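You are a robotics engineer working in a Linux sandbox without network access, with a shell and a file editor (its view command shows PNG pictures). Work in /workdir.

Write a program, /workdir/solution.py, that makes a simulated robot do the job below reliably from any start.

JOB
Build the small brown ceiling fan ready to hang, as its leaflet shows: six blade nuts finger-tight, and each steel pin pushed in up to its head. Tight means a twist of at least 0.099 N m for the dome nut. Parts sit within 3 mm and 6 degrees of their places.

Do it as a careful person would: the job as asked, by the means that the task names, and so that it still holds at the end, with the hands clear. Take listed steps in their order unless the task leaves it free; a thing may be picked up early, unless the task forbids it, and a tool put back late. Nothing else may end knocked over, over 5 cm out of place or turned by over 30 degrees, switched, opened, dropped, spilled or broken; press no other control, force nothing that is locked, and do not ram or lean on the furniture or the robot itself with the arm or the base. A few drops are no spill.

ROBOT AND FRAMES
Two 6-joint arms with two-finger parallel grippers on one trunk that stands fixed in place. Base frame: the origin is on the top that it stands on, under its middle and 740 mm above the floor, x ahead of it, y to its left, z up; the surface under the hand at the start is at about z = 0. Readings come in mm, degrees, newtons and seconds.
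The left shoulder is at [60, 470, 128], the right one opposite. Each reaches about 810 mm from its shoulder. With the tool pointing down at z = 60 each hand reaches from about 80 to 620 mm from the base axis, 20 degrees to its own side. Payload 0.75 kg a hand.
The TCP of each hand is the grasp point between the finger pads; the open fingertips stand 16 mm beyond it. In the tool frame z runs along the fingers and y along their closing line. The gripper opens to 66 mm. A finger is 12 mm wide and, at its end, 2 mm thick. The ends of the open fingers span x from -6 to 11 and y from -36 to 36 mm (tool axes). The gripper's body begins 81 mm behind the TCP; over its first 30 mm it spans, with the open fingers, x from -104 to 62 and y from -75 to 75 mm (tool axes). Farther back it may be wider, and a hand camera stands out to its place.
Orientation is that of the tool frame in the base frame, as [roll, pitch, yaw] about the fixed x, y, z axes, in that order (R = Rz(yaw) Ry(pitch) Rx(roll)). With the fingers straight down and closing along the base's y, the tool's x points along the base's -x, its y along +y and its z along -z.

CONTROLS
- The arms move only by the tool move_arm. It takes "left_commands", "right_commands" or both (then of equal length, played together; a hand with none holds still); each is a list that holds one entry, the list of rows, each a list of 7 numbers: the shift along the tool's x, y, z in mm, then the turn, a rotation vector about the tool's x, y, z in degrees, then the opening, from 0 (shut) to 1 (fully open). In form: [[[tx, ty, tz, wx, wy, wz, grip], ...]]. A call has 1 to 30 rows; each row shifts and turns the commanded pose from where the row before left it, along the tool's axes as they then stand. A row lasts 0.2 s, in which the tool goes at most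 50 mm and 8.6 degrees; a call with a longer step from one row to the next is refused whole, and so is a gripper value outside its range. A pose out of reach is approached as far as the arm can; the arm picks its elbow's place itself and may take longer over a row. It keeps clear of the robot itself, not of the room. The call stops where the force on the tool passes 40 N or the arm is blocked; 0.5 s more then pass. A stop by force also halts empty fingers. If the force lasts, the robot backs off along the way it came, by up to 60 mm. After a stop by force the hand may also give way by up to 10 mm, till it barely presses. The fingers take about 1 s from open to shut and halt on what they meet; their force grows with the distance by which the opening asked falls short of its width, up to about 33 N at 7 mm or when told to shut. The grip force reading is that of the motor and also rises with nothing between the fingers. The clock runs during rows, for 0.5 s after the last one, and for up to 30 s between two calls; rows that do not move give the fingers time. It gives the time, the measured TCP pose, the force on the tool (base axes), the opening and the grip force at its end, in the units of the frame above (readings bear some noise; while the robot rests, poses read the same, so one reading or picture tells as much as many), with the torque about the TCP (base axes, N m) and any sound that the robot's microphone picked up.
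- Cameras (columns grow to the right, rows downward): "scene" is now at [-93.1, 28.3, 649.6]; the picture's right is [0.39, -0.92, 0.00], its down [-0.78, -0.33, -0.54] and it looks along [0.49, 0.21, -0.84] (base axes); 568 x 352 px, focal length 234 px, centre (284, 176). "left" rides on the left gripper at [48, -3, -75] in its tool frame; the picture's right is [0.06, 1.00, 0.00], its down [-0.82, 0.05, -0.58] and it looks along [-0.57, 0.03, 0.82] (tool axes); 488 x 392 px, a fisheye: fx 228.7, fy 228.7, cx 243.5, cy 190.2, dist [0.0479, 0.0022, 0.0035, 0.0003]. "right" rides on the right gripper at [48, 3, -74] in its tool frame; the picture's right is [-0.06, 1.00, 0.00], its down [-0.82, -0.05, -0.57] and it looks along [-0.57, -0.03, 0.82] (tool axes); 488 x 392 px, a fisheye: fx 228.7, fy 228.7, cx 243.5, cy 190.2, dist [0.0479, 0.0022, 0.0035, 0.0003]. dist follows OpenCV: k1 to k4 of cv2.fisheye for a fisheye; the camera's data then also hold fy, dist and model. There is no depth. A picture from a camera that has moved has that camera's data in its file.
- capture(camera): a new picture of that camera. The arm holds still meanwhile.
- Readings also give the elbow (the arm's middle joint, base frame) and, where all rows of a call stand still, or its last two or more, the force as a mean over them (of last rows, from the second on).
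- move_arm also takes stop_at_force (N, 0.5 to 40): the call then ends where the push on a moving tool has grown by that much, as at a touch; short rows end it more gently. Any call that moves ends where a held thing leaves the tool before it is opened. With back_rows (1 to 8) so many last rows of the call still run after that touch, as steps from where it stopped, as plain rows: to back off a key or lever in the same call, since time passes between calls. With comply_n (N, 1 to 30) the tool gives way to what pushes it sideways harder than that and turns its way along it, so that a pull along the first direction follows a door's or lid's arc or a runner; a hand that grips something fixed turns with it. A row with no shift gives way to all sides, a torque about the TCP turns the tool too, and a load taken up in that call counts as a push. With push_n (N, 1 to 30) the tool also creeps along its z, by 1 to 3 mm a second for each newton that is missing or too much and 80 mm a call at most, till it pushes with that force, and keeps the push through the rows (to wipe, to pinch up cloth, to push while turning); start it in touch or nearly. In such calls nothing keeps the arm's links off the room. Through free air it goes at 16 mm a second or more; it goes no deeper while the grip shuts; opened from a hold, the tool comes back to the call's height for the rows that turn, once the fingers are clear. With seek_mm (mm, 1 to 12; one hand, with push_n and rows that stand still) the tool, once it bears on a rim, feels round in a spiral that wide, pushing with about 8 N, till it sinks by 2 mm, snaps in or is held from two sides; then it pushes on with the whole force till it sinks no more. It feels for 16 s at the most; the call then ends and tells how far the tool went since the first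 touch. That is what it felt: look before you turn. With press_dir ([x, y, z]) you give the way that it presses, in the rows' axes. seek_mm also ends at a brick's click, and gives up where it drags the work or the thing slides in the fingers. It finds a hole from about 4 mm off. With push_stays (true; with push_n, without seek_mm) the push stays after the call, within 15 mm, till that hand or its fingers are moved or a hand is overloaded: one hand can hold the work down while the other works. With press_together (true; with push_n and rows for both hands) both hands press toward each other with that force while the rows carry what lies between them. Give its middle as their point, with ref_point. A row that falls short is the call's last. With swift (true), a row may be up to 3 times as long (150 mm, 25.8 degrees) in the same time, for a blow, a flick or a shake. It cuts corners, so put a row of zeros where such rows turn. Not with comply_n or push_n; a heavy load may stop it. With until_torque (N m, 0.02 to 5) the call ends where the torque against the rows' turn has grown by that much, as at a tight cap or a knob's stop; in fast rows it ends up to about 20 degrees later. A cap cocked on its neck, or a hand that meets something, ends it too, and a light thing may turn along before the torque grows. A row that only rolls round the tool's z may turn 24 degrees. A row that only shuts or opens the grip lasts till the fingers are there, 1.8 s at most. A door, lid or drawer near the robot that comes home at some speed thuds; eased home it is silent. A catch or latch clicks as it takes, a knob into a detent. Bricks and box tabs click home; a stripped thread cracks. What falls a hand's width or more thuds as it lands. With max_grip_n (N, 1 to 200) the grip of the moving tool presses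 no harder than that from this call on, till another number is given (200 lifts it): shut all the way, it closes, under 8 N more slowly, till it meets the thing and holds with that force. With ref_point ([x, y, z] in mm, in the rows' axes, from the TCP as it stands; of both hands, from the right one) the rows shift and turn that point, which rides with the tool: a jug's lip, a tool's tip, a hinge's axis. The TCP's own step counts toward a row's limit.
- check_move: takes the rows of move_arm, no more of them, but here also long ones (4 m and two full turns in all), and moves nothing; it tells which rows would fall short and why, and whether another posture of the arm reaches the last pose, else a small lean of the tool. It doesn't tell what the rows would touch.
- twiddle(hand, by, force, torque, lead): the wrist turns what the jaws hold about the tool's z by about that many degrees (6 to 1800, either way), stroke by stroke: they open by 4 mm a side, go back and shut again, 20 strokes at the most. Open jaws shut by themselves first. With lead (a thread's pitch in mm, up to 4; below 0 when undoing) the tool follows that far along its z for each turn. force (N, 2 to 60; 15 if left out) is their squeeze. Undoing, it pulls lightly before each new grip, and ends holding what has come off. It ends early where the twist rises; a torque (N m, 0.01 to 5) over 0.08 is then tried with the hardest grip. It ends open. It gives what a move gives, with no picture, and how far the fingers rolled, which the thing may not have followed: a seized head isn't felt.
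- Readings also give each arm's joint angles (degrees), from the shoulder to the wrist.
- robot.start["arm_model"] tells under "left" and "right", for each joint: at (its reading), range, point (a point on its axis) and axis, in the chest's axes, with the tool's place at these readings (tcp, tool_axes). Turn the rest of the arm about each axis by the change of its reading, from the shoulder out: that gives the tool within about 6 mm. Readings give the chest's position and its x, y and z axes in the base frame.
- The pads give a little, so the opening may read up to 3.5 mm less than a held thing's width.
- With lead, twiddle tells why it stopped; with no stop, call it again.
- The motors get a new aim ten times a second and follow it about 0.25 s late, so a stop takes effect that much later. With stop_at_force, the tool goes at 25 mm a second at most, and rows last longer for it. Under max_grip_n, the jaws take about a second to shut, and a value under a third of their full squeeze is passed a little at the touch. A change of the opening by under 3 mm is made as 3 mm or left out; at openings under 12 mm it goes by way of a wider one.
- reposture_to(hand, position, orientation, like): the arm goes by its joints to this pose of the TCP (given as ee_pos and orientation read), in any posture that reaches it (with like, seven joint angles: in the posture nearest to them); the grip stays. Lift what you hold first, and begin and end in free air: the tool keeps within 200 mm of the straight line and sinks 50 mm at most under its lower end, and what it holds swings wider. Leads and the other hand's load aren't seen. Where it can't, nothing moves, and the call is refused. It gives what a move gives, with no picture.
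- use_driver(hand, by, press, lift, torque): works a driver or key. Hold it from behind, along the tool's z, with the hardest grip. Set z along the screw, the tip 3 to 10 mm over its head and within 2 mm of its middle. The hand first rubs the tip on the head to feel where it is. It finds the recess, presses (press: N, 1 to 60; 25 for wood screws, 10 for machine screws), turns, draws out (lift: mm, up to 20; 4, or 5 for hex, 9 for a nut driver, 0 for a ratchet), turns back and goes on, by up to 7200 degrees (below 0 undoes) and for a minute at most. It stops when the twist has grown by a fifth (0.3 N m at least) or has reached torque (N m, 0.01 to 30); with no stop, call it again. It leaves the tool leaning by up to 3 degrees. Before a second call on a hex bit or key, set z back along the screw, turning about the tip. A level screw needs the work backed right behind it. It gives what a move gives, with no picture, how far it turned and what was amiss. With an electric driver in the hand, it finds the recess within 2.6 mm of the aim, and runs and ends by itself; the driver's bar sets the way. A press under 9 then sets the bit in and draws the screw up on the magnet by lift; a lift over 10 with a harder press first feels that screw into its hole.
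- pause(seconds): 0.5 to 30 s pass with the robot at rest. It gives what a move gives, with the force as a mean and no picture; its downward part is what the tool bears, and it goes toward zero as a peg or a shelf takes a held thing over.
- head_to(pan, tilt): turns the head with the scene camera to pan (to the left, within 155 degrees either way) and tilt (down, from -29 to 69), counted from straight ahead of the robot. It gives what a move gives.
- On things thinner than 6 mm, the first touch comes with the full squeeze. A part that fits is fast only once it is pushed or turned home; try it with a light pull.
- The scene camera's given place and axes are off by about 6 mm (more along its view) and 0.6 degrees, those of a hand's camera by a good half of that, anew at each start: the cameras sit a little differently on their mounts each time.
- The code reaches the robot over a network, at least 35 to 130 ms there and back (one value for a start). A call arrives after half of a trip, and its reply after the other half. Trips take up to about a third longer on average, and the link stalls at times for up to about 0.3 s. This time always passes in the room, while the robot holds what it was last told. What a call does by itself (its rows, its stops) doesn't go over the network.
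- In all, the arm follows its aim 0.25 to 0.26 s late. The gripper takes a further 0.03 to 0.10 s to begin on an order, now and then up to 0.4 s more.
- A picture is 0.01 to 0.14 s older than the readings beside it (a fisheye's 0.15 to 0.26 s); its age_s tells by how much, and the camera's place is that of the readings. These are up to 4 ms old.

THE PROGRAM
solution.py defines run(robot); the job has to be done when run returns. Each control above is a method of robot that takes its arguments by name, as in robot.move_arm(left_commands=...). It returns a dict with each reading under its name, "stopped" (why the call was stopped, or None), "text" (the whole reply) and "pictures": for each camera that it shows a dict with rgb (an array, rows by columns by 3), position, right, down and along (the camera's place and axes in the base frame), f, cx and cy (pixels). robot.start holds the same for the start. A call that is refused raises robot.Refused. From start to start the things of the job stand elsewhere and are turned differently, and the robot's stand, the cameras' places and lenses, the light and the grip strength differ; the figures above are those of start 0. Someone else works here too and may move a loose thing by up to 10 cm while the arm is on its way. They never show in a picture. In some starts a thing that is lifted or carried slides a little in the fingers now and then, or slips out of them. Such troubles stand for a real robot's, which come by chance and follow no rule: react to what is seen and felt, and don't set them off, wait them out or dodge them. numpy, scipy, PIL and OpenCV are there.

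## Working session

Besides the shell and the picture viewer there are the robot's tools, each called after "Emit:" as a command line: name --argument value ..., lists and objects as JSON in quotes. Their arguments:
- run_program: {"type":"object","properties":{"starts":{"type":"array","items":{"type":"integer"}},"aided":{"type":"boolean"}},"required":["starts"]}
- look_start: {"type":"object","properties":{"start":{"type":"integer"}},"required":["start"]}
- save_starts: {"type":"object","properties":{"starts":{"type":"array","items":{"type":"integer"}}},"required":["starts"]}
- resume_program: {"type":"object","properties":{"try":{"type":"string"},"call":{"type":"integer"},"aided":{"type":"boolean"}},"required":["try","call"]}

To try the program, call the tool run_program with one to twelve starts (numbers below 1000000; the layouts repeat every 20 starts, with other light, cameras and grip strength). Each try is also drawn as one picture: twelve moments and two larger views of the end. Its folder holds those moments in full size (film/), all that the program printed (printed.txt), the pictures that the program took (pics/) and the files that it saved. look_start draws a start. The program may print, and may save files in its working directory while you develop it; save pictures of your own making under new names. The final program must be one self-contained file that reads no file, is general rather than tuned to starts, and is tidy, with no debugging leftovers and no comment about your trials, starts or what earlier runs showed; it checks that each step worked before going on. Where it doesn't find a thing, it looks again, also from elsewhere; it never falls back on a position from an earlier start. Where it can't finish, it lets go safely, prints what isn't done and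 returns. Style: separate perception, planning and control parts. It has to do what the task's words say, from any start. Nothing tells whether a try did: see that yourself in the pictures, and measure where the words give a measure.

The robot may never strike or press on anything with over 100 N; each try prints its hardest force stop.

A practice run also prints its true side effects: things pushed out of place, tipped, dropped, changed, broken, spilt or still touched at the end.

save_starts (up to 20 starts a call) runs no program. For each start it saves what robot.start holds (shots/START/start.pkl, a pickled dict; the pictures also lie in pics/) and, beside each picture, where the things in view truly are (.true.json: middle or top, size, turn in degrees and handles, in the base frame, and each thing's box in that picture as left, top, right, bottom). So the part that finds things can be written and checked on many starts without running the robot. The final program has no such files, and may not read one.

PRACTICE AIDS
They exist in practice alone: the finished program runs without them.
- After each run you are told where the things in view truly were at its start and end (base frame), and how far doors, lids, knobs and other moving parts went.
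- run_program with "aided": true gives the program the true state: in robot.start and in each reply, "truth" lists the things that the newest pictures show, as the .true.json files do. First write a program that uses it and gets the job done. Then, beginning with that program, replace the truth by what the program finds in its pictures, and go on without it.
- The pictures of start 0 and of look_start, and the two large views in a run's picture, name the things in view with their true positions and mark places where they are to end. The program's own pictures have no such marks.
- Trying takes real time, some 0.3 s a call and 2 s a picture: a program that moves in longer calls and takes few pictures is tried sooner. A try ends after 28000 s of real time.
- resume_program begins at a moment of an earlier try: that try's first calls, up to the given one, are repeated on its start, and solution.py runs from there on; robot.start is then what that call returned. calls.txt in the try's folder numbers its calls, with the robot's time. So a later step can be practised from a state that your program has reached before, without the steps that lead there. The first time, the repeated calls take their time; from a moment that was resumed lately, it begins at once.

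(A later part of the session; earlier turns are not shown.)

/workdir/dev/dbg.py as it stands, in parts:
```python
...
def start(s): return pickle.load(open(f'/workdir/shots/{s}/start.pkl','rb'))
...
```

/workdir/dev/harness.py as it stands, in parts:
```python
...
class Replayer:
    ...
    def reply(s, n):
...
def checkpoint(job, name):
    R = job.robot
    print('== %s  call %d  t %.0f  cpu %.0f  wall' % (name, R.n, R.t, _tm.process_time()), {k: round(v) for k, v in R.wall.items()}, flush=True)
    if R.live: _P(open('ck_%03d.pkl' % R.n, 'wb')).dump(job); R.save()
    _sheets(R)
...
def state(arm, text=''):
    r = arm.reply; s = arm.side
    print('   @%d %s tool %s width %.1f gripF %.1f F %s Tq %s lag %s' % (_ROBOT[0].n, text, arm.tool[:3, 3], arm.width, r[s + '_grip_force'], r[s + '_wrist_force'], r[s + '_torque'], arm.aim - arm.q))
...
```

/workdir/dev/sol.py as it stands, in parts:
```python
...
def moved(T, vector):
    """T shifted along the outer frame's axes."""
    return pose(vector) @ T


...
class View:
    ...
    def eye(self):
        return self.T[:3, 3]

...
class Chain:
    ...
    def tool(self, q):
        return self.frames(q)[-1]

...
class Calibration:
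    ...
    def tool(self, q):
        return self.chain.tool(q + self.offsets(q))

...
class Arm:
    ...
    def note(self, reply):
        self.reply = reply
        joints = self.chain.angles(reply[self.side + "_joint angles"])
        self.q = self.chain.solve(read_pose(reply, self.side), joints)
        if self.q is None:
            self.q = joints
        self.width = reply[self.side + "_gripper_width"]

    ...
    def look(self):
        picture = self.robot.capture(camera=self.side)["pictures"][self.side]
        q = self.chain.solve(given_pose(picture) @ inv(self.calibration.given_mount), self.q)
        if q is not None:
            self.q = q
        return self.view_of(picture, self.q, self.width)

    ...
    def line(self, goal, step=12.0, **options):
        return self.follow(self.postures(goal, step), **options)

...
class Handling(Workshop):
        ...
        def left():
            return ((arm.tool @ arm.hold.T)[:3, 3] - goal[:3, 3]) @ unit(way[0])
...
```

```bash
cd /workdir && cat src/i_survey.py src/j_handling.py dev/harness.py dev/x1.py dev/dbg.py tools/*.sh
```

```text
# ======================================================================================
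# The job: first getting to know the table and the arms
# ======================================================================================

def ranked(yaw, lean, yaws=range(-180, 180, 20), leans=(0, 15, 30, 45)):
    """Tool attitudes in the order of their nearness to the wanted one."""
    return sorted(itertools.product(yaws, leans), key=lambda a: abs(wrap(a[0] - yaw)) + 2.5 * abs(a[1] - lean))


class Workshop:
    """The two arms and what they know of the table."""

    def __init__(self, robot):
        self.robot = robot
        self.left, self.right = Arm(robot, "left"), Arm(robot, "right")
        self.room = Room([arm.chain.shoulder for arm in (self.left, self.right)])
        self.motor = None

    def move(self, arm, q, extra=()):
        """Take an arm to a posture along a free route."""
        obstacles = self.room.obstacles([arm.hold and arm.hold.thing], extra)
        width = arm.width if arm.hold else max(arm.width, arm.grip * FULL_OPENING)
        arm.travel(arm.planner.route(arm.q, q, obstacles, width, arm.hold and arm.hold.skin))

    def look_at(self, arm, target, reach, attitudes, extra=()):
        """A picture of a place from the first attitude that can be had, or None."""
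        obstacles = self.room.obstacles(extra=extra)
        for further in (0, 50, -50, 110):
            for q in arm.planner.vantages(target, reach + further, attitudes, obstacles, arm.width):
                self.move(arm, q, extra=extra)
                return arm.look()
        return None

    def find_fingers(self, arm):
        pictures = [self.robot.start["pictures"][arm.side]]
        for _ in range(3):
            found = fit_fingers(pictures[-1:], arm.calibration.given_mount, arm.tint)
            if found.support > 0.8:
                arm.calibration.see_fingers(found)
                arm.calibration.update()
                return
            arm.open_to(FULL_OPENING)
            arm.line(arm.tool @ turn(z=25))
            pictures.append(arm.look().shot[0])

    def sight_landmark(self, arm, view, kind, blockers=None):
        """Improve an arm's calibration by a picture of its landmark."""
        calibration, q = arm.calibration, view.shot[1]
        found = fit(kind.mesh, [(calibration.landmark(), 2 * calibration.doubt(q))], [view], blockers, keep=3)
        if found.support > 0.55 and found.count > 120:
            calibration.sightings.append(calibration.sighting(q, view.T, found))
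            calibration.update()

    def overview(self):
        """Find the motor and the boards behind the parts with the head's camera."""
        picture = self.robot.start["pictures"]["scene"]
        for pan in (10, 35, -15, None):
            view = View(picture, given_pose(picture))
            found = detect(MOTOR, [view], [], 1)
            if found:
                self.motor = Thing(MOTOR, level(found[0].T))
                self.motor.fitted = True
                self.room.things.append(self.motor)
                return view
            if pan is not None:
                self.robot.head_to(pan=pan, tilt=55)
                picture = self.robot.capture(camera="scene")["pictures"]["scene"]
        raise Trouble("the motor is not to be seen")

    def survey(self):
        arm, room, scene = self.left, self.room, self.overview()
        unknown = [(lump, shift(-20)) for lump, _ in find_backdrop(scene)]
        unknown.append((Lump(brick((130, 560), (-400, 540), (0, 75)), 200), np.eye(4)))
        unknown += [(Lump(drum((45, -20), (45, 215)), 100), found.T) for found in detect(ROD, [scene], [self.motor], 2)]
        self.find_fingers(arm)
        arm.calibration.anchor = self.motor.T
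        views, target = [], self.motor.T[:3, 3] + 65 * EZ
        for yaw, lean, reach in ((-40, 0, 300), (80, 0, 260), (20, 30, 290), (0, 45, 300), (-60, 30, 230),
                                 (-100, 45, 290), (-140, 15, 260), (-180, 0, 240)):
            views.append(self.look_at(arm, target, reach, ranked(yaw, lean), unknown))
            if views[-1]:
                self.sight_landmark(arm, views[-1], MOTOR)
        if len(arm.calibration.sightings) < 5:
            raise Trouble("the hand's camera does not make out the motor")
        for x, y, yaw, lean in ((330, -110, -80, 30), (480, 140, -20, 15), (470, 370, 0, 15), (280, 380, -20, 0)):
            views.append(self.look_at(arm, (x, y, 0), 310, ranked(yaw, lean), unknown))
        views = [arm.view_of(*view.shot) for view in views if view]
        self.motor.T = self.drilled(arm.calibration.landmark(), views)
        room.boards = find_backdrop(scene)
        for kind, count in KIT.items():
            self.admit(kind, detect(kind, views, room.things, count, fixtures=room.fixtures + room.boards))
        whole = sum((t.kind.mesh.at(t.T) for t in room.things if t.kind.paint == BROWN), Mesh())
        error = fit(whole, [(np.eye(4), spread([6, 6, 12, 1, 1, 1], scene.T, np.eye(4)))], [scene])
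        scene.T = inv(error.T) @ scene.T
        room.boards = find_backdrop(scene)
        return views

    def admit(self, kind, results):
        things = [Thing(kind, found.T) for found in results]
        self.room.things += things
        self.room.holders += [found.holder for found in results if found.holder]
        return things

    @staticmethod
    def drilled(T, views):
        """The motor's pose, turned so that its spindle's hole runs along y."""
        def darkness(yaw):
            total = 0
            for view, side in itertools.product(views, (-1, 1)):
                mouth = apply(T @ turn(z=yaw), (0, 7 * side, COLLAR + ROD_HOLES[0]))
                if angle_between(view.eye - mouth, mouth - apply(T, (0, 0, mouth[2]))) < 65 and view.shows(mouth):
                    light = lookup(view.colour, view.project(mouth + np.outer((0, -6, 6), EZ))[None])[0, :, 2]
                    total += light[1:].mean() - light[0]
            return total
        return T @ turn(z=max((0, 120, 240), key=darkness))


# ======================================================================================
# Control: taking, carrying and leaving parts under the eye of the hand's camera
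# ======================================================================================

class Hold:
    """A part in the fingers: its pose in the tool's axes, and the opening that it makes."""

    def __init__(self, thing, grasp, T, width):
        self.thing, self.grasp, self.T, self.width = thing, grasp, T, width

    @property
    def skin(self):
        return apply(self.T, self.thing.kind.skin)


class Handling(Workshop):
    """Moves parts about."""

    def go_to(self, arm, tool):
        q = arm.planner.posture(tool)
        if q is None:
            raise Trouble("a pose is out of reach")
        self.move(arm, q)

    def see_loose(self, thing, view):
        """Fit a resting part near where it is thought to be."""
        guesses = [on_table(thing.T, 2.5, 0.1 if not thing.kind.period and tilt_of(thing.T) < 5 else 4)]
        return fit(thing.kind.mesh, guesses, [view], blockers_of(self.room.others(thing)))

    def see_held(self, arm, view):
        hold, tool = arm.hold, arm.tool
        guess, pads = tool @ hold.T, tool @ shift(4, 0, 8)
        guesses = [(guess, spread(sigmas, pads, guess)) for sigmas in ([1, 0.5, 1, 1, 2.5, 1], [3, 0.6, 4, 1.5, 7, 1.5])]
        found = fit(hold.thing.kind.mesh, guesses, [view])
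        if found.support > 0.45:
            hold.T = inv(tool) @ found.T
        hold.thing.T = tool @ hold.T
        return found

    def see_fan(self, arm, view):
        """How the fan seems to be moved in this picture, by the errors that the arm has here."""
        fitted = [t for t in self.room.things if t.fitted]
        mesh = sum((t.kind.mesh.at(t.T) for t in fitted), Mesh())
        doubt = spread([0.8] * 3 + [0.2] * 3, view.T, np.eye(4))
        found = fit(mesh, [(np.eye(4), doubt)], [view], blockers_of(self.room.others(*fitted)))
        return found.T if found.support > 0.45 else np.eye(4)

    def take(self, arm, thing, stance):
        grasp = stance.grasp
        turning = inv(thing.T) @ stance.T
        arm.grip = grasp.opening / FULL_OPENING
        self.go_to(arm, stance.tool @ shift(z=-APPROACH))
        found = self.see_loose(thing, arm.look())
        thing.T = found.T
        tool = thing.T @ turning @ grasp.T
        arm.line(tool @ shift(z=-4), 9)
        arm.settle(tool @ shift(z=-4), (0, 0, 12), -tool[:3, 2], 0.6)
        arm.line(arm.tool @ shift(z=difference(arm.tool, tool)[2]), 3, touching=True)
        thing.T = thing.T @ turning
        width = arm.open_to(0)
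        arm.hold = Hold(thing, grasp, inv(arm.tool) @ thing.T, width)
        arm.line(moved(arm.tool, stance.way), 8)
        self.see_held(arm, arm.look())

    def align(self, arm, T, way, reference=None):
        """Hold the part at the end of a way out of its place, as pictures show the two. Gives that place."""
        for _ in range(3):
            view = arm.look()
            self.see_held(arm, view)
            goal = (reference or self.see_fan)(arm, view) @ T
            step = difference(arm.tool, moved(goal, way) @ inv(arm.hold.T))
            if np.linalg.norm(step[:3]) < 6 and np.linalg.norm(step[3:]) < 3:
                break
            arm.line(nudged(arm.tool, step))
        return goal

    def poise(self, arm, goal, way, point):
        """Stop the held part short of its place by that way, with a point of it exactly in line."""
        tool = moved(goal, way) @ inv(arm.hold.T)
        arm.line(tool, 7)
        return arm.settle(tool, apply(arm.hold.T, point), way)

    def advance(self, arm, goal, way, step=3.0):
        """Go straight on till the held part would be that way from its place. Gives the distance left to it."""
        def left():
            return ((arm.tool @ arm.hold.T)[:3, 3] - goal[:3, 3]) @ unit(way[0])
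        arm.line(moved(arm.tool, unit(way[0]) * (way[1] - left())), step, touching=True)
        return left()

    def let_go(self, arm):
        hold, arm.hold = arm.hold, None
        hold.thing.T = arm.tool @ hold.T
        arm.relax()
        arm.open_to(hold.grasp.opening)
        arm.line(arm.tool @ shift(z=-APPROACH), 8)


# ---------------- development harness (not part of the final program) ----------------
import pickle as _pk, time as _tm, os as _os, traceback as _tb
np.set_printoptions(precision=2, suppress=True, linewidth=200)
_G = globals()
class _P(_pk.Pickler):
    def persistent_id(s, o):
        if isinstance(o, Kind): return ('g', [k for k, v in _G.items() if v is o][0])
        if isinstance(o, type) and _G.get(o.__name__) is o and o.__module__ == Kind.__module__: return ('g', o.__name__)
        if isinstance(o, (Recorder, Replayer)): return ('robot', 0)
        if isinstance(o, Lump):
            for k, v in RESTS.items():
                for i, r in enumerate(v):
                    if r[2] is o: return ('lump', k.name, i)
    def reducer_override(s, o):
        if not isinstance(o, type) and type(o).__module__ == Kind.__module__ and _G.get(type(o).__name__) is type(o):
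            d = dict(o.__dict__)
            if isinstance(o, View): d['maps'] = {}
            return object.__new__, (type(o),), d
        return NotImplemented
def _load(f, robot):
    class U(_pk.Unpickler):
        def persistent_load(s, p):
            if p[0] == 'lump': return [v for k, v in RESTS.items() if k.name == p[1]][0][p[2]][2]
            return robot if p[0] == 'robot' else _G[p[1]]
    return U(open(f, 'rb')).load()
def _strip(r):
    r = dict(r)
    if r.get('pictures'): r['pictures'] = {c: {k: v for k, v in p.items() if k != 'rgb'} for c, p in r['pictures'].items()}
    return r
class Recorder:
    live = True
    def __init__(s, robot, n=0):
        s.r, s.start, s.Refused, s.n, s.log, s.wall = robot, robot.start, robot.Refused, n, {}, {}
        s.log['start'] = robot.start; s.truth = robot.start.get('truth'); s.t = 0
    def __getattr__(s, name):
        def call(**k):
            t = _tm.time()
            try: r = getattr(s.r, name)(**k)
            except s.Refused as e:
                print('REFUSED', name, e); raise
            s.n += 1; s.log[s.n] = (name, k, _strip(r)); s.wall[name] = s.wall.get(name, 0) + _tm.time() - t
            s.truth = r.get('truth', s.truth); s.t = r.get('t', s.t)
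            extra = [l for l in r.get('text', '').split('\n') if not l.startswith(('t:', 'left_', 'right_', 'chest', 'head pan', 'truth', 'left joints allow', 'right joints allow'))]
            if extra and name != 'capture': print('   #%d %s:' % (s.n, name), ' | '.join(extra)[:600])
            return r
        return call
    def save(s): _pk.dump(s.log, open('log.pkl', 'wb'))
class Replayer:
    live = False
    class Refused(Exception): pass
    def __init__(s, folder, n=0):
        s.f, s.n, s.log = folder, n, _pk.load(open(folder + '/log.pkl', 'rb')); s.start = s.log['start']; s.truth = None; s.t = 0; s.wall = {}
    def reply(s, n):
        r = dict(s.log[n][2])
        if r.get('pictures'):
            import glob
            caps = [k for k in s.log if k != 'start' and s.log[k][2].get('pictures')]
            files = [f for f in sorted(glob.glob(s.f + '/pics/*.png'), key=lambda f: int(f.split('/')[-1].split('_')[0])) if '/000_' not in f]
            f = files[len(files) - len(caps) + caps.index(n)]
            r['pictures'] = {c: {**p, 'rgb': cv2.imread(f)[..., ::-1].copy()} for c, p in r['pictures'].items()}
        return r
    def __getattr__(s, name):
        def call(**k):
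            if s.n + 1 not in s.log or s.log[s.n + 1][0] != name: raise EOFError('replay diverges at %d: %s' % (s.n + 1, name))
            s.n += 1; r = s.reply(s.n); s.truth = r.get('truth', s.truth); s.t = r.get('t', s.t)
            return r
        return call
    def save(s): pass
def checkpoint(job, name):
    R = job.robot
    print('== %s  call %d  t %.0f  cpu %.0f  wall' % (name, R.n, R.t, _tm.process_time()), {k: round(v) for k, v in R.wall.items()}, flush=True)
    if R.live: _P(open('ck_%03d.pkl' % R.n, 'wb')).dump(job); R.save()
    _sheets(R)
_fit0, _SHOTS, _ROBOT, TRACE = fit, [], [None], [True]
def fit(mesh, guesses, views, blockers=None, keep=2):
    import sys
    r = _fit0(mesh, guesses, views, blockers, keep)
    who = sys._getframe(1).f_code.co_name
    if TRACE[0] and len(views) == 1 and hasattr(views[0], 'shot') and who not in ('detect', 'sight_landmark'):
        v, n = views[0], _ROBOT[0].n if _ROBOT[0] else 0
        g = guesses[0][0]; tool = v.T @ inv(_MOUNT[0]); p = tool @ shift(0, 0, 12)
        d = difference(p, r.T @ inv(g) @ p)
        text = '%s s%.2f n%d c%.2f' % (who, r.support, r.count, r.contrast)
        print('   #%d %s  moved(tool axes) %s' % (n, text, d))
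        if not _SHOTS or _SHOTS[-1][0] is not v.rgb: _SHOTS.append([v.rgb, n, [], []])
        o = Outline(v, mesh, r.T, np.zeros((0, 3, 3)) if blockers is None else blockers, 1500)
        _SHOTS[-1][2].append(v.project(apply(r.T, o.local))); _SHOTS[-1][3].append(text)
    return r
_MOUNT = [pose((48, -3, -75), Rotation.from_matrix(np.array([[0.06, 1, 0], [-0.82, 0.05, -0.58], [-0.57, 0.03, 0.82]]).T).as_matrix())]
def _sheets(R, out='.'):
    while _SHOTS:
        part = _SHOTS[:12]; del _SHOTS[:12]; M = np.zeros((520 * -(-len(part) // 4), 2000, 3), np.uint8)
        for k, (rgb, n, pts, texts) in enumerate(part):
            s = 1.9; A = np.array([[-s, 0, 250 + s * 243], [0, -s, 260 + s * 125]])
            im = cv2.warpAffine(rgb[..., ::-1].copy(), A, (500, 520), flags=cv2.INTER_CUBIC)
            for j, (P, t) in enumerate(zip(pts, texts)):
                col = [(0, 255, 0), (255, 255, 0), (255, 0, 255), (0, 0, 255)][j % 4]
                for p in P @ A[:, :2].T + A[:, 2]: cv2.circle(im, tuple(p.round().astype(int)), 0, col, -1)
                cv2.putText(im, '#%d %s' % (n, t), (3, 14 + 15 * j), 0, .45, col)
            M[k // 4 * 520:k // 4 * 520 + 520, k % 4 * 500:k % 4 * 500 + 500] = im
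        cv2.imwrite('%s/dbg_%03d.jpg' % (out, part[0][1]), M, [1, 92])
def truth(job, name=None):
    T = job.robot.truth or []
    for t in T:
        if name is None or name in t['name']: print('     truth', t['name'], t['centre'], 'yaw', t['yaw'], 'tilt', t['tilt'], {k: v for k, v in t.items() if k not in ('name', 'centre', 'yaw', 'tilt', 'size', 'foot_top_z', 'box')})
def state(arm, text=''):
    r = arm.reply; s = arm.side
    print('   @%d %s tool %s width %.1f gripF %.1f F %s Tq %s lag %s' % (_ROBOT[0].n, text, arm.tool[:3, 3], arm.width, r[s + '_grip_force'], r[s + '_wrist_force'], r[s + '_torque'], arm.aim - arm.q))
_settle0 = Arm.settle
def _settle(self, *a, **k):
    n = _ROBOT[0].n if _ROBOT[0] else 0; r = _settle0(self, *a, **k)
    if _ROBOT[0]: print('   settle %d calls -> %.2f' % (_ROBOT[0].n - n, r))
    return r
Arm.settle = _settle
RESUME = None
def run(robot):
    R = _ROBOT[0] = Recorder(robot, RESUME[1] if RESUME else 0)
    try:
        job = None
        if RESUME: job = _load('/workdir/runs/%s/ck_%03d.pkl' % RESUME, R); job.__class__ = _G.get('Job', Handling)
        experiment(R, job)
    except Exception: print(_tb.format_exc())
    finally: _sheets(R); R.save(); print('calls', R.n, 't', R.t, 'cpu', round(_tm.process_time()), {k: round(v) for k, v in R.wall.items()})
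RESUME = ('011_start0', 72)
def experiment(R, job):
    arm=job.left; room=job.room; M=job.motor.T
    blade=[t for t in room.things if t.kind is BLADE and t.fitted][0]
    seat=M@stud_pairs()[0]
    blade.T=seat@shift(19.5)@turn(y=9)@shift(-19.5)
    nut=min((t for t in room.things if t.kind is NUT),key=lambda t:-t.T[1,3])
    place=Place(seat@shift(0,STUD_SIDE,14),0,25*EZ)
    a,b=plan_transfer(arm.planner,NUT,Place(nut.T,60),[place],room.obstacles([nut]),arm.q)
    job.take(arm,nut,a); state(arm,'taken'); truth(job,'nut'); print(arm.hold.T, nut.middle)
    job.go_to(arm,moved(b.T,b.way)@inv(arm.hold.T))
    goal=job.align(arm,b.T,b.way); state(arm,'aligned'); truth(job,'nut')
    job.poise(arm,goal,5*EZ,(0,0,0)); state(arm,'poised'); print(difference(goal,arm.tool@arm.hold.T))
    v=arm.look(); job.see_held(arm,v); job.see_fan(arm,v); truth(job,'nut')
    job.goal=goal
    checkpoint(job,'nut poised')
    print(job.advance(arm,goal,(EZ,-3))); state(arm); print(difference(goal,arm.tool@arm.hold.T))
    v=arm.look(); job.see_held(arm,v); truth(job,'nut')
    checkpoint(job,'nut down')
    for k in range(2):
        arm.note(R.twiddle(hand='left',by=1800,lead=1.25,torque=0.15)); state(arm,'twiddled'); print(R.t)
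        v=arm.look(); job.see_fan(arm,v); truth(job,'nut'); truth(job,'blade')
        checkpoint(job,'twiddled')
import sys,pickle,time,glob,json,os;sys.path[:0]=['/workdir/dev']
exec(compile(''.join(open(f).read() for f in sorted(glob.glob('/workdir/src/*.py'))),'/workdir/dev/sol.py','exec'))
open('/workdir/dev/sol.py','w').write(''.join(open(f).read() for f in sorted(glob.glob('/workdir/src/*.py'))))
np.set_printoptions(precision=2,suppress=True,linewidth=200)
NOB=np.zeros((0,3,3))
def draw(view,items=(),s=2,size=None,centre=None,mask=False,text=''):
    H,W=view.rgb.shape[:2];g=-1 if view.dist is not None else 1
    m=view.size/2 if centre is None else view.project(np.array(centre,float));w,h=(W,H) if size is None else (size,size)
    A=np.array([[g*s,0,s*w/2-g*s*m[0]],[0,g*s,s*h/2-g*s*m[1]]],float);src=view.rgb[...,::-1].copy()
    if mask: src[cv2.morphologyEx(view.free,cv2.MORPH_GRADIENT,np.ones((2,2)))>0]=(255,0,255)
    im=cv2.warpAffine(src,A,(int(w*s),int(h*s)),flags=cv2.INTER_CUBIC)
    for it in items:
        o=Outline(view,it[0],it[1],it[3] if len(it)>3 else NOB,2000)
        for p in view.project(apply(it[1],o.local))@A[:,:2].T+A[:,2]: cv2.circle(im,tuple(p.round().astype(int)),0,it[2] if len(it)>2 else (0,255,0),-1)
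    cv2.putText(im,str(text),(3,14),0,.45,(0,255,255));return im
def sheet(ims,cols,out='/workdir/view/a.png'):
    h=max(i.shape[0] for i in ims);w=max(i.shape[1] for i in ims);M=np.zeros((h*-(-len(ims)//cols),w*cols,3),np.uint8)
    for k,i in enumerate(ims): M[k//cols*h:k//cols*h+i.shape[0],k%cols*w:k%cols*w+i.shape[1]]=i
    cv2.imwrite(out,M)
def start(s): return pickle.load(open(f'/workdir/shots/{s}/start.pkl','rb'))
def readpose(r,side): return pose(r[side+'_ee_pos'],Rotation.from_euler('xyz',r[side+'_orientation'],degrees=True).as_matrix())
exec(open('/workdir/dev/harness.py').read())
def ck(run,n=None):
    f=glob.glob(f'/workdir/runs/{run}*')[0] if '_' not in run else f'/workdir/runs/{run}'
    p=sorted(glob.glob(f+'/ck_*.pkl'),key=lambda p:int(p.split('_')[-1][:-4]))[-1] if n is None else f+'/ck_%03d.pkl'%n
    return _load(p,Replayer(f,int(p.split('_')[-1][:-4])))
#!/bin/bash
# build.sh [extra files]: concatenates src/*.py (+extras) into solution.py ; also dev/sol.py without extras
cd /workdir; cat src/*.py > dev/sol.py; cat src/*.py "$@" > solution.py
#!/bin/bash
# dbg.sh run : repack all dbg tiles of a run to view/a.png (optional first call, count)
python - "$@" <<'P'
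import sys,glob,cv2,numpy as np
d=glob.glob('/workdir/runs/%s*'%sys.argv[1])[0]; skip=int(sys.argv[2]) if len(sys.argv)>2 else 0; n=int(sys.argv[3]) if len(sys.argv)>3 else 12
T=[]
for f in sorted(glob.glob(d+'/dbg_*.jpg'),key=lambda f:int(f.split('_')[-1][:-4])):
    M=cv2.imread(f)
    T+=[t for r in range(0,M.shape[0],520) for c in range(0,2000,500) for t in [M[r:r+520,c:c+500]] if t.mean()>2]
print(len(T),'tiles'); T=T[skip:][:n]; M=np.zeros((520*-(-len(T)//4),500*min(4,len(T)),3),np.uint8)
for k,t in enumerate(T): M[k//4*520:k//4*520+520,k%4*500:k%4*500+500]=t
cv2.imwrite('/workdir/view/a.png',M)
P
```

```bash
cd /workdir; ls runs; cat runs/014*/printed.txt | cut -c1-400; cat runs/014*/calls.txt | tail -30 | cut -c1-200
```

```text
002_start1
003_start0
004_start0
005_start0
006_start0
006_start1
007_start0
007_start2
007_start3
008_start2
009_start2
010_start0
011_start0
012_start0
013_start0
014_start0
   #75 see_loose s0.73 n89 c0.82  moved(tool axes) [ 0.45 -1.71 -0.06  0.01  0.15  4.05]
   settle 0 calls -> 0.49
   #80 see_held s0.89 n64 c0.76  moved(tool axes) [ 0.29  0.32 -0.86 -0.96 -4.25  0.2 ]
   @80 taken tool [473.71 297.82  60.36] width 12.2 gripF 32.6 F [0.9, -0.3, -3.3] Tq [-0.07, -0.09, 0.01] lag [ 0.01 -1.05 -0.41  0.12  0.09  0.02]
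     truth dome nut [393.0, 209.0, 8.0] yaw -83.0 tilt 0 {}
     truth dome nut [468.0, 297.0, 50.0] yaw -93.0 tilt 0 {}
     truth dome nut [497.0, 230.0, 8.0] yaw -88.0 tilt 0 {}
     truth dome nut [474.0, 196.0, 8.0] yaw -126.0 tilt 0 {}
[[-1.   -0.    0.07  0.68]
 [-0.01  1.   -0.02  0.42]
 [-0.07 -0.02 -1.   16.44]
 [ 0.    0.    0.    1.  ]] [473.38 298.99  51.4 ]
   #84 see_held s0.81 n61 c0.71  moved(tool axes) [ 1.18  0.12 -2.65 -0.04 -0.1   0.31]
   #84 see_fan s0.83 n524 c0.43  moved(tool axes) [-0.14  0.35 -0.34  0.04 -0.06  0.12]
   @84 aligned tool [272.17 126.55 129.27] width 12.2 gripF 33.5 F [0.1, -0.8, 2.7] Tq [0.1, 0.08, -0.01] lag [-0.09  0.21  0.27  0.26 -0.23 -0.13]
     truth dome nut [265.0, 126.0, 118.0] yaw -118.0 tilt 4 {}
     truth dome nut [497.0, 230.0, 8.0] yaw -88.0 tilt 0 {}
     truth dome nut [474.0, 196.0, 8.0] yaw -126.0 tilt 0 {}
     truth dome nut [407.0, 90.0, 8.0] yaw -67.0 tilt 0 {}
     truth dome nut [508.0, 48.0, 8.0] yaw -95.0 tilt 0 {}
   settle 4 calls -> 0.73
   @89 poised tool [274.24 126.96 105.19] width 11.9 gripF 33.1 F [0.6, -1.1, 4.2] Tq [0.16, 0.03, -0.01] lag [-0.13 -0.37 -0.05 -0.12  0.08  0.06]
[-0.62  0.36  5.23  0.16  0.14 -0.07]
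   #90 see_held s0.72 n65 c0.75  moved(tool axes) [ 0.66  0.14 -1.96 -0.03 -4.53 -0.06]
   #90 see_fan s0.76 n431 c0.34  moved(tool axes) [-0.71 -0.12 -0.56  0.2  -0.02 -0.06]
     truth dome nut [267.0, 127.0, 94.0] yaw -119.0 tilt 0 {}
     truth dome nut [497.0, 230.0, 8.0] yaw -88.0 tilt 0 {}
     truth dome nut [474.0, 196.0, 8.0] yaw -126.0 tilt 0 {}
     truth dome nut [407.0, 90.0, 8.0] yaw -67.0 tilt 0 {}
     truth dome nut [508.0, 48.0, 8.0] yaw -95.0 tilt 0 {}
== nut poised  call 90  t 159  cpu 2  wall {'move_arm': 24, 'capture': 6}
5.630951344351772
   @91  tool [274.24 126.27 103.93] width 12.2 gripF 32.8 F [-3.3, 6.3, 20.3] Tq [0.17, -0.01, 0.0] lag [-0.15  0.93  1.    0.13 -1.01 -0.02]
[-0.41  0.49  5.63  0.26 -4.99  0.21]
   #92 see_held s0.69 n69 c0.76  moved(tool axes) [ 0.22  0.13 -0.72 -0.18  0.5  -0.04]
     truth dome nut [267.0, 127.0, 94.0] yaw -119.0 tilt 0 {}
     truth dome nut [497.0, 230.0, 8.0] yaw -88.0 tilt 0 {}
     truth dome nut [474.0, 196.0, 8.0] yaw -126.0 tilt 0 {}
     truth dome nut [407.0, 90.0, 8.0] yaw -67.0 tilt 0 {}
     truth dome nut [508.0, 48.0, 8.0] yaw -95.0 tilt 0 {}
== nut down  call 92  t 162  cpu 2  wall {'move_arm': 26, 'capture': 7}
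   #93 twiddle: fingers rolled: 480.0 | strokes: 4
   @93 twiddled tool [275.2  125.12 108.28] width 65.5 gripF 0.2 F [2.1, -3.7, -1.4] Tq [0.05, 0.07, 0.02] lag [  -0.23    0.36    2.69    0.24   -2.99 -126.84]
229.6
   #94 see_fan s0.25 n367 c0.04  moved(tool axes) [-1.68  1.72 -0.43 -0.26 -0.37 -0.1 ]
     truth dome nut [269.0, 123.0, 92.0] yaw 115.0 tilt 0 {}
     truth dome nut [497.0, 230.0, 8.0] yaw -88.0 tilt 0 {}
     truth dome nut [474.0, 196.0, 8.0] yaw -126.0 tilt 0 {}
     truth dome nut [407.0, 90.0, 8.0] yaw -67.0 tilt 0 {}
     truth short fan blade [158.0, 131.0, 67.0] yaw -172.0 tilt 9 {}
     truth short fan blade [344.0, -115.0, 8.0] yaw 2.0 tilt 0 {}
     truth short fan blade [482.0, -231.0, 8.0] yaw -1.0 tilt 0 {}
== twiddled  call 94  t 230  cpu 2  wall {'move_arm': 26, 'capture': 9, 'twiddle': 52}
   #95 twiddle: fingers rolled: 530.0 | strokes: 4
   @95 twiddled tool [275.79 124.44 104.27] width 66.1 gripF 0.0 F [-0.1, 0.8, -1.3] Tq [-0.01, -0.02, 0.0] lag [  -0.35   -0.      2.43    0.46   -2.31 -115.16]
303.5
   #96 see_fan s0.17 n341 c0.13  moved(tool axes) [ 0.45 -0.89  0.11  0.13 -0.17 -0.05]
     truth dome nut [268.0, 124.0, 91.0] yaw -54.0 tilt 0 {}
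     truth dome nut [497.0, 230.0, 8.0] yaw -88.0 tilt 0 {}
     truth dome nut [474.0, 196.0, 8.0] yaw -126.0 tilt 0 {}
     truth dome nut [407.0, 90.0, 8.0] yaw -67.0 tilt 0 {}
     truth short fan blade [157.0, 134.0, 67.0] yaw -173.0 tilt 8 {}
     truth short fan blade [344.0, -115.0, 8.0] yaw 2.0 tilt 0 {}
     truth short fan blade [482.0, -231.0, 8.0] yaw -1.0 tilt 0 {}
== twiddled  call 96  t 304  cpu 2  wall {'move_arm': 26, 'capture': 11, 'twiddle': 121}
calls 96 t 303.5 cpu 2 {'move_arm': 26, 'capture': 11, 'twiddle': 121}
67 123.8 s move_arm
68 123.9 s capture
69 124.9 s move_arm
70 125.9 s move_arm
71 128.8 s move_arm
72 128.9 s capture
73 132.3 s move_arm
74 135.7 s move_arm
75 135.9 s capture
76 138.5 s move_arm
77 139.9 s move_arm
78 141.2 s move_arm
79 143.8 s move_arm
80 144.0 s capture
81 146.4 s move_arm
82 148.4 s move_arm
83 150.1 s move_arm
84 150.2 s capture
85 152.6 s move_arm
86 154.2 s move_arm
87 155.8 s move_arm
88 157.5 s move_arm
89 159.2 s move_arm
90 159.3 s capture
91 161.7 s move_arm
92 161.8 s capture
93 229.6 s twiddle
94 229.9 s capture
95 303.5 s twiddle
96 303.6 s capture
```

View /workdir/start0/pics/000_scene.png

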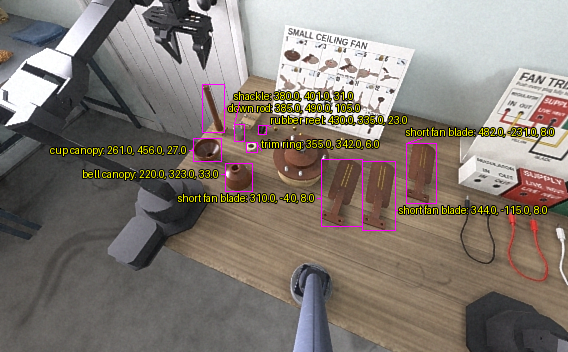

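```bash
cd /workdir && cat > dev/x1.py <<'E'
RESUME = ('014_start0', 90)
def roll(arm, angle, rate=24.0, first=None, **options):
    rows = [] if first is None else [[0,0,0,0,0,0,first]]
    if first is not None: arm.grip = first
    n = int(np.ceil(abs(angle)/rate))
    rows += [[0,0,0,0,0,float(angle/n),arm.grip]]*n
    arm.note(arm.robot.move_arm(left_commands=[rows], **options))
    if arm.reply['stopped']: arm.aim = arm.q.copy()
    else: arm.aim = arm.aim + angle*np.eye(6)[5]
def show(job):
    arm=job.left; v=arm.look()
    for t in job.robot.truth:
        if ('nut' in t['name'] and t['centre'][2]>50) or 'motor' in t['name'] or ('blade' in t['name'] and t['centre'][2]>50): print('       ',t['name'],t['centre'],t['yaw'],t['tilt'])
def experiment(R, job):
    arm=job.left; print(arm.q, arm.chain.limits, arm.chain.signs)
    print(R.start['truth'][0])
    roll(arm, 150-arm.q[5], first=0.0, max_grip_n=6); state(arm,'first'); show(job)
    for k in range(9):
        roll(arm,-300,first=21/66); state(arm,'back')
        z=max(86.5-(k+0.6)*1.04+1.5, 81.0)+16
        if arm.tool[2,3]>z+1.2:
            arm.line(moved(arm.tool,(0,0,z-arm.tool[2,3])),3); state(arm,'lowered')
        roll(arm,300,first=0.0,until_torque=0.06); state(arm,'turned'); print(R.t, arm.q); show(job)
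        checkpoint(job,'stroke')
        if arm.reply['stopped'] or arm.q[5]<140: break
E
tools/build.sh dev/harness.py dev/x1.py
```

```text
(no output)
```

Emit:
resume_program --try "014_start0" --call 90 --aided true

```text
start 0: the program ran to its end; ended at 207 s after 19 calls; force stops 0; side effects: sf blade is still touched; sf nut is still touched; picture: runs/015_start0/film.png
truly, at the start (base frame, mm): short fan blade middle [310.0, -4.0, 8.0], turned -1.0 degrees; short fan blade middle [344.0, -115.0, 8.0], turned 2.0 degrees; short fan blade middle [482.0, -231.0, 8.0], turned -1.0 degrees; down rod middle [385.0, 490.0, 105.0], turned -90.0 degrees; steel pin middle [440.0, 410.0, 15.0], turned -177.0 degrees; bell canopy middle [220.0, 323.0, 33.0], turned -90.0 degrees; trim ring middle [355.0, 342.0, 6.0], turned -76.0 degrees; cup canopy middle [261.0, 456.0, 27.0], turned -79.0 degrees; shackle middle [380.0, 401.0, 31.0], turned -59.0 degrees; steel pin middle [480.0, 410.0, 15.0], turned -3.0 degrees; rubber reel middle [430.0, 335.0, 23.0], turned 0.0 degrees; steel pin middle [520.0, 410.0, 15.0], turned -177.0 degrees; dome nut middle [393.0, 209.0, 8.0], turned -83.0 degrees; dome nut middle [468.0, 296.0, 8.0], turned -92.0 degrees; dome nut middle [497.0, 230.0, 8.0], turned -88.0 degrees; dome nut middle [474.0, 196.0, 8.0], turned -126.0 degrees
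truly, at the end (base frame, mm): short fan blade middle [152.0, 124.0, 70.0], turned -170.0 degrees; short fan blade middle [344.0, -115.0, 8.0], turned 2.0 degrees; short fan blade middle [482.0, -231.0, 8.0], turned -1.0 degrees; down rod middle [385.0, 490.0, 105.0], turned -90.0 degrees; steel pin middle [440.0, 410.0, 15.0], turned -177.0 degrees; bell canopy middle [220.0, 323.0, 33.0], turned -90.0 degrees; trim ring middle [355.0, 342.0, 6.0], turned -76.0 degrees; cup canopy middle [261.0, 456.0, 27.0], turned -79.0 degrees; shackle middle [380.0, 401.0, 31.0], turned -59.0 degrees; rubber reel middle [430.0, 335.0, 23.0], turned 0.0 degrees; steel pin middle [520.0, 410.0, 15.0], turned -177.0 degrees; dome nut middle [263.0, 121.0, 91.0], turned -131.0 degrees; dome nut middle [497.0, 230.0, 8.0], turned -88.0 degrees; dome nut middle [474.0, 196.0, 8.0], turned -126.0 degrees; dome nut middle [407.0, 90.0, 8.0], turned -67.0 degrees; studded fan motor middle [327.0, 156.0, 86.0], turned -79.0 degrees
0.01] lag [ 0.01 -0.45  0.04  0.12  0.32 -0.43]
   @98 turned tool [274.25 125.78 101.76] width 12.8 gripF 7.1 F [0.0, 1.9, -0.2] Tq [-0.13, -0.07, 0.0] lag [-0.13 -0.45 -0.06 -0.13  0.4   0.68]
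182.4 [-58.49  14.82  94.73   0.39  75.76 149.75]
        short fan blade [157.0, 146.0, 67.0] -179.0 9
        dome nut [267.0, 126.0, 92.0] -117.0 0
        studded fan motor [335.0, 150.0, 84.0] -89.0 0
== stroke  call 99  t 182  cpu 1  wall {'move_arm': 21, 'capture': 5}
   @100 back tool [272.28 124.4  102.05] width 20.9 gripF 0.0 F [0.4, 0.4, -0.1] Tq [0.07, 0.02, 0.0] lag [ 0.06 -0.47  0.03  0.2   0.3  -0.5 ]
   @101 turned tool [274.96 125.39 102.17] width 12.8 gripF 6.3 F [0.9, 0.4, -0.5] Tq [0.01, 0.01, 0.01] lag [-0.26 -0.48  0.08  0.03  0.39  0.41]
190.6 [-58.36  14.86  94.59   0.23  75.76 150.02]
        short fan blade [157.0, 146.0, 67.0] -179.0 9
        dome nut [267.0, 126.0, 90.0] -57.0 0
        studded fan motor [335.0, 150.0, 84.0] -89.0 0
== stroke  call 102  t 191  cpu 1  wall {'move_arm': 26, 'capture': 6}
   @103 back tool [272.38 123.9  102.26] width 20.9 gripF 0.0 F [0.4, 0.6, 0.0] Tq [-0.03, -0.01, -0.04] lag [ 0.06 -0.49  0.1   0.26  0.33 -0.52]
   @104 lowered tool [272.67 123.01  99.95] width 20.9 gripF 0.1 F [-0.8, -0.5, 2.9] Tq [0.08, -0.01, 0.01] lag [-0.    0.04  0.48  0.07 -0.1   0.17]
   @105 turned tool [275.85 124.92  97.16] width 12.8 gripF 7.2 F [1.5, 0.5, 1.8] Tq [-0.05, -0.02, 0.0] lag [-0.45 -0.11  0.15 -0.1   0.44  0.37]
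202.0 [-58.23  15.28  94.98   0.1   74.85 150.59]
        short fan blade [156.0, 146.0, 76.0] -179.0 3
        dome nut [267.0, 125.0, 89.0] 3.0 0
        studded fan motor [334.0, 150.0, 84.0] -88.0 0
== stroke  call 106  t 202  cpu 1  wall {'move_arm': 35, 'capture': 7}
   @107 back tool [274.18 124.23  98.14] width 20.9 gripF 0.1 F [1.2, -1.5, 6.9] Tq [0.16, 0.08, -0.04] lag [-0.19 -0.14  0.37 -0.1   0.02 -0.46]
   #108 move_arm: stopped in row 1 (left hand): the torque grew by the amount asked; the commanded pose is now the measured one
   @108 turned tool [273.77 123.93  97.93] width 19.4 gripF 6.4 F [-0.3, -1.5, 3.4] Tq [-0.06, -0.07, 0.03] lag [0. 0. 0. 0. 0. 0.]
207.3 [ -58.52   15.32   94.76    0.03   75.25 -149.3 ]
        short fan blade [152.0, 124.0, 70.0] -170.0 9
        dome nut [263.0, 121.0, 91.0] -131.0 3
        studded fan motor [327.0, 156.0, 86.0] -79.0 3
== stroke  call 109  t 207  cpu 1  wall {'move_arm': 41, 'capture': 9}
calls 109 t 207.3 cpu 1 {'move_arm': 41, 'capture': 9}
```

```bash
cd /workdir && cat runs/015*/printed.txt | cut -c1-300 | head -30; ls runs/015*/pics; python - <<'E'
import cv2,glob,numpy as np
fs=sorted(glob.glob('runs/015_start0/pics/*left.png'))[-6:]
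ims=[cv2.resize(cv2.imread(f)[::-1,::-1][130:392,110:380],None,fx=2.4,fy=2.4,interpolation=cv2.INTER_CUBIC) for f in fs]
while len(ims)<6: ims.append(ims[0]*0)
cv2.imwrite('view/a.png',np.vstack([np.hstack(ims[:3]),np.hstack(ims[3:])]))
E
```

```text
[-58.5   14.66  94.26   0.29  76.92  32.62] [[-175.  175.]
 [-104.   70.]
 [   2.  178.]
 [-175.  175.]
 [-105.  126.]
 [-175.  175.]] [-1.  1.  1. -1.  1. -1.]
{'name': 'short fan blade', 'centre': [157.0, 150.0, 67.0], 'size': [244.0, 80.0, 16.0], 'yaw': -180.0, 'tilt': 9, 'foot_top_z': [40.0, 93.0]}
   @91 first tool [273.77 127.4  104.8 ] width 12.8 gripF 6.8 F [-0.1, 2.6, 1.8] Tq [0.0, 0.02, 0.01] lag [-0.17 -0.45 -0.01  0.03 -0.12  0.09]
        short fan blade [157.0, 149.0, 67.0] -180.0 9
        dome nut [267.0, 127.0, 94.0] 123.0 0
        studded fan motor [335.0, 150.0, 84.0] -90.0 0
   @93 back tool [273.2  125.   105.05] width 20.9 gripF 0.1 F [1.0, -0.4, 2.2] Tq [0.13, 0.07, -0.03] lag [ 0.03 -0.47  0.09  0.13  0.24 -0.38]
   @94 lowered tool [273.7  123.88 104.58] width 20.9 gripF 0.2 F [0.4, -0.5, 1.6] Tq [0.13, 0.03, -0.04] lag [ 0.03 -0.42  0.48 -0.01 -0.04  0.11]
   @95 turned tool [275.27 125.69 102.47] width 13.0 gripF 6.0 F [-0.4, 1.7, -0.4] Tq [0.0, 0.01, -0.01] lag [-0.32 -0.45  0.09  0.01  0.35  0.26]
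172.7 [-58.31  14.82  94.58   0.24  75.8  150.17]
        short fan blade [157.0, 146.0, 67.0] -179.0 9
        dome nut [267.0, 126.0, 93.0] -176.0 0
        studded fan motor [335.0, 150.0, 84.0] -89.0 0
== stroke  call 96  t 173  cpu 1  wall {'move_arm': 14, 'capture': 3}
   @97 back tool [272.89 124.6  102.26] width 21.2 gripF 0.0 F [0.8, -1.6, 0.2] Tq [0.04, 0.08, 0.01] lag [ 0.01 -0.45  0.04  0.12  0.32 -0.43]
   @98 turned tool [274.25 125.78 101.76] width 12.8 gripF 7.1 F [0.0, 1.9, -0.2] Tq [-0.13, -0.07, 0.0] lag [-0.13 -0.45 -0.06 -0.13  0.4   0.68]
182.4 [-58.49  14.82  94.73   0.39  75.76 149.75]
        short fan blade [157.0, 146.0, 67.0] -179.0 9
        dome nut [267.0, 126.0, 92.0] -117.0 0
        studded fan motor [335.0, 150.0, 84.0] -89.0 0
== stroke  call 99  t 182  cpu 1  wall {'move_arm': 21, 'capture': 5}
   @100 back tool [272.28 124.4  102.05] width 20.9 gripF 0.0 F [0.4, 0.4, -0.1] Tq [0.07, 0.02, 0.0] lag [ 0.06 -0.47  0.03  0.2   0.3  -0.5 ]
   @101 turned tool [274.96 125.39 102.17] width 12.8 gripF 6.3 F [0.9, 0.4, -0.5] Tq [0.01, 0.01, 0.01] lag [-0.26 -0.48  0.08  0.03  0.39  0.41]
190.6 [-58.36  14.86  94.59   0.23  75.76 150.02]
        short fan blade [157.0, 146.0, 67.0] -179.0 9
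116_left.json
116_left.png
119_left.json
119_left.png
124_left.json
124_left.png
128_left.json
128_left.png
131_left.json
131_left.png
136_left.json
136_left.png
140_left.json
140_left.png
```

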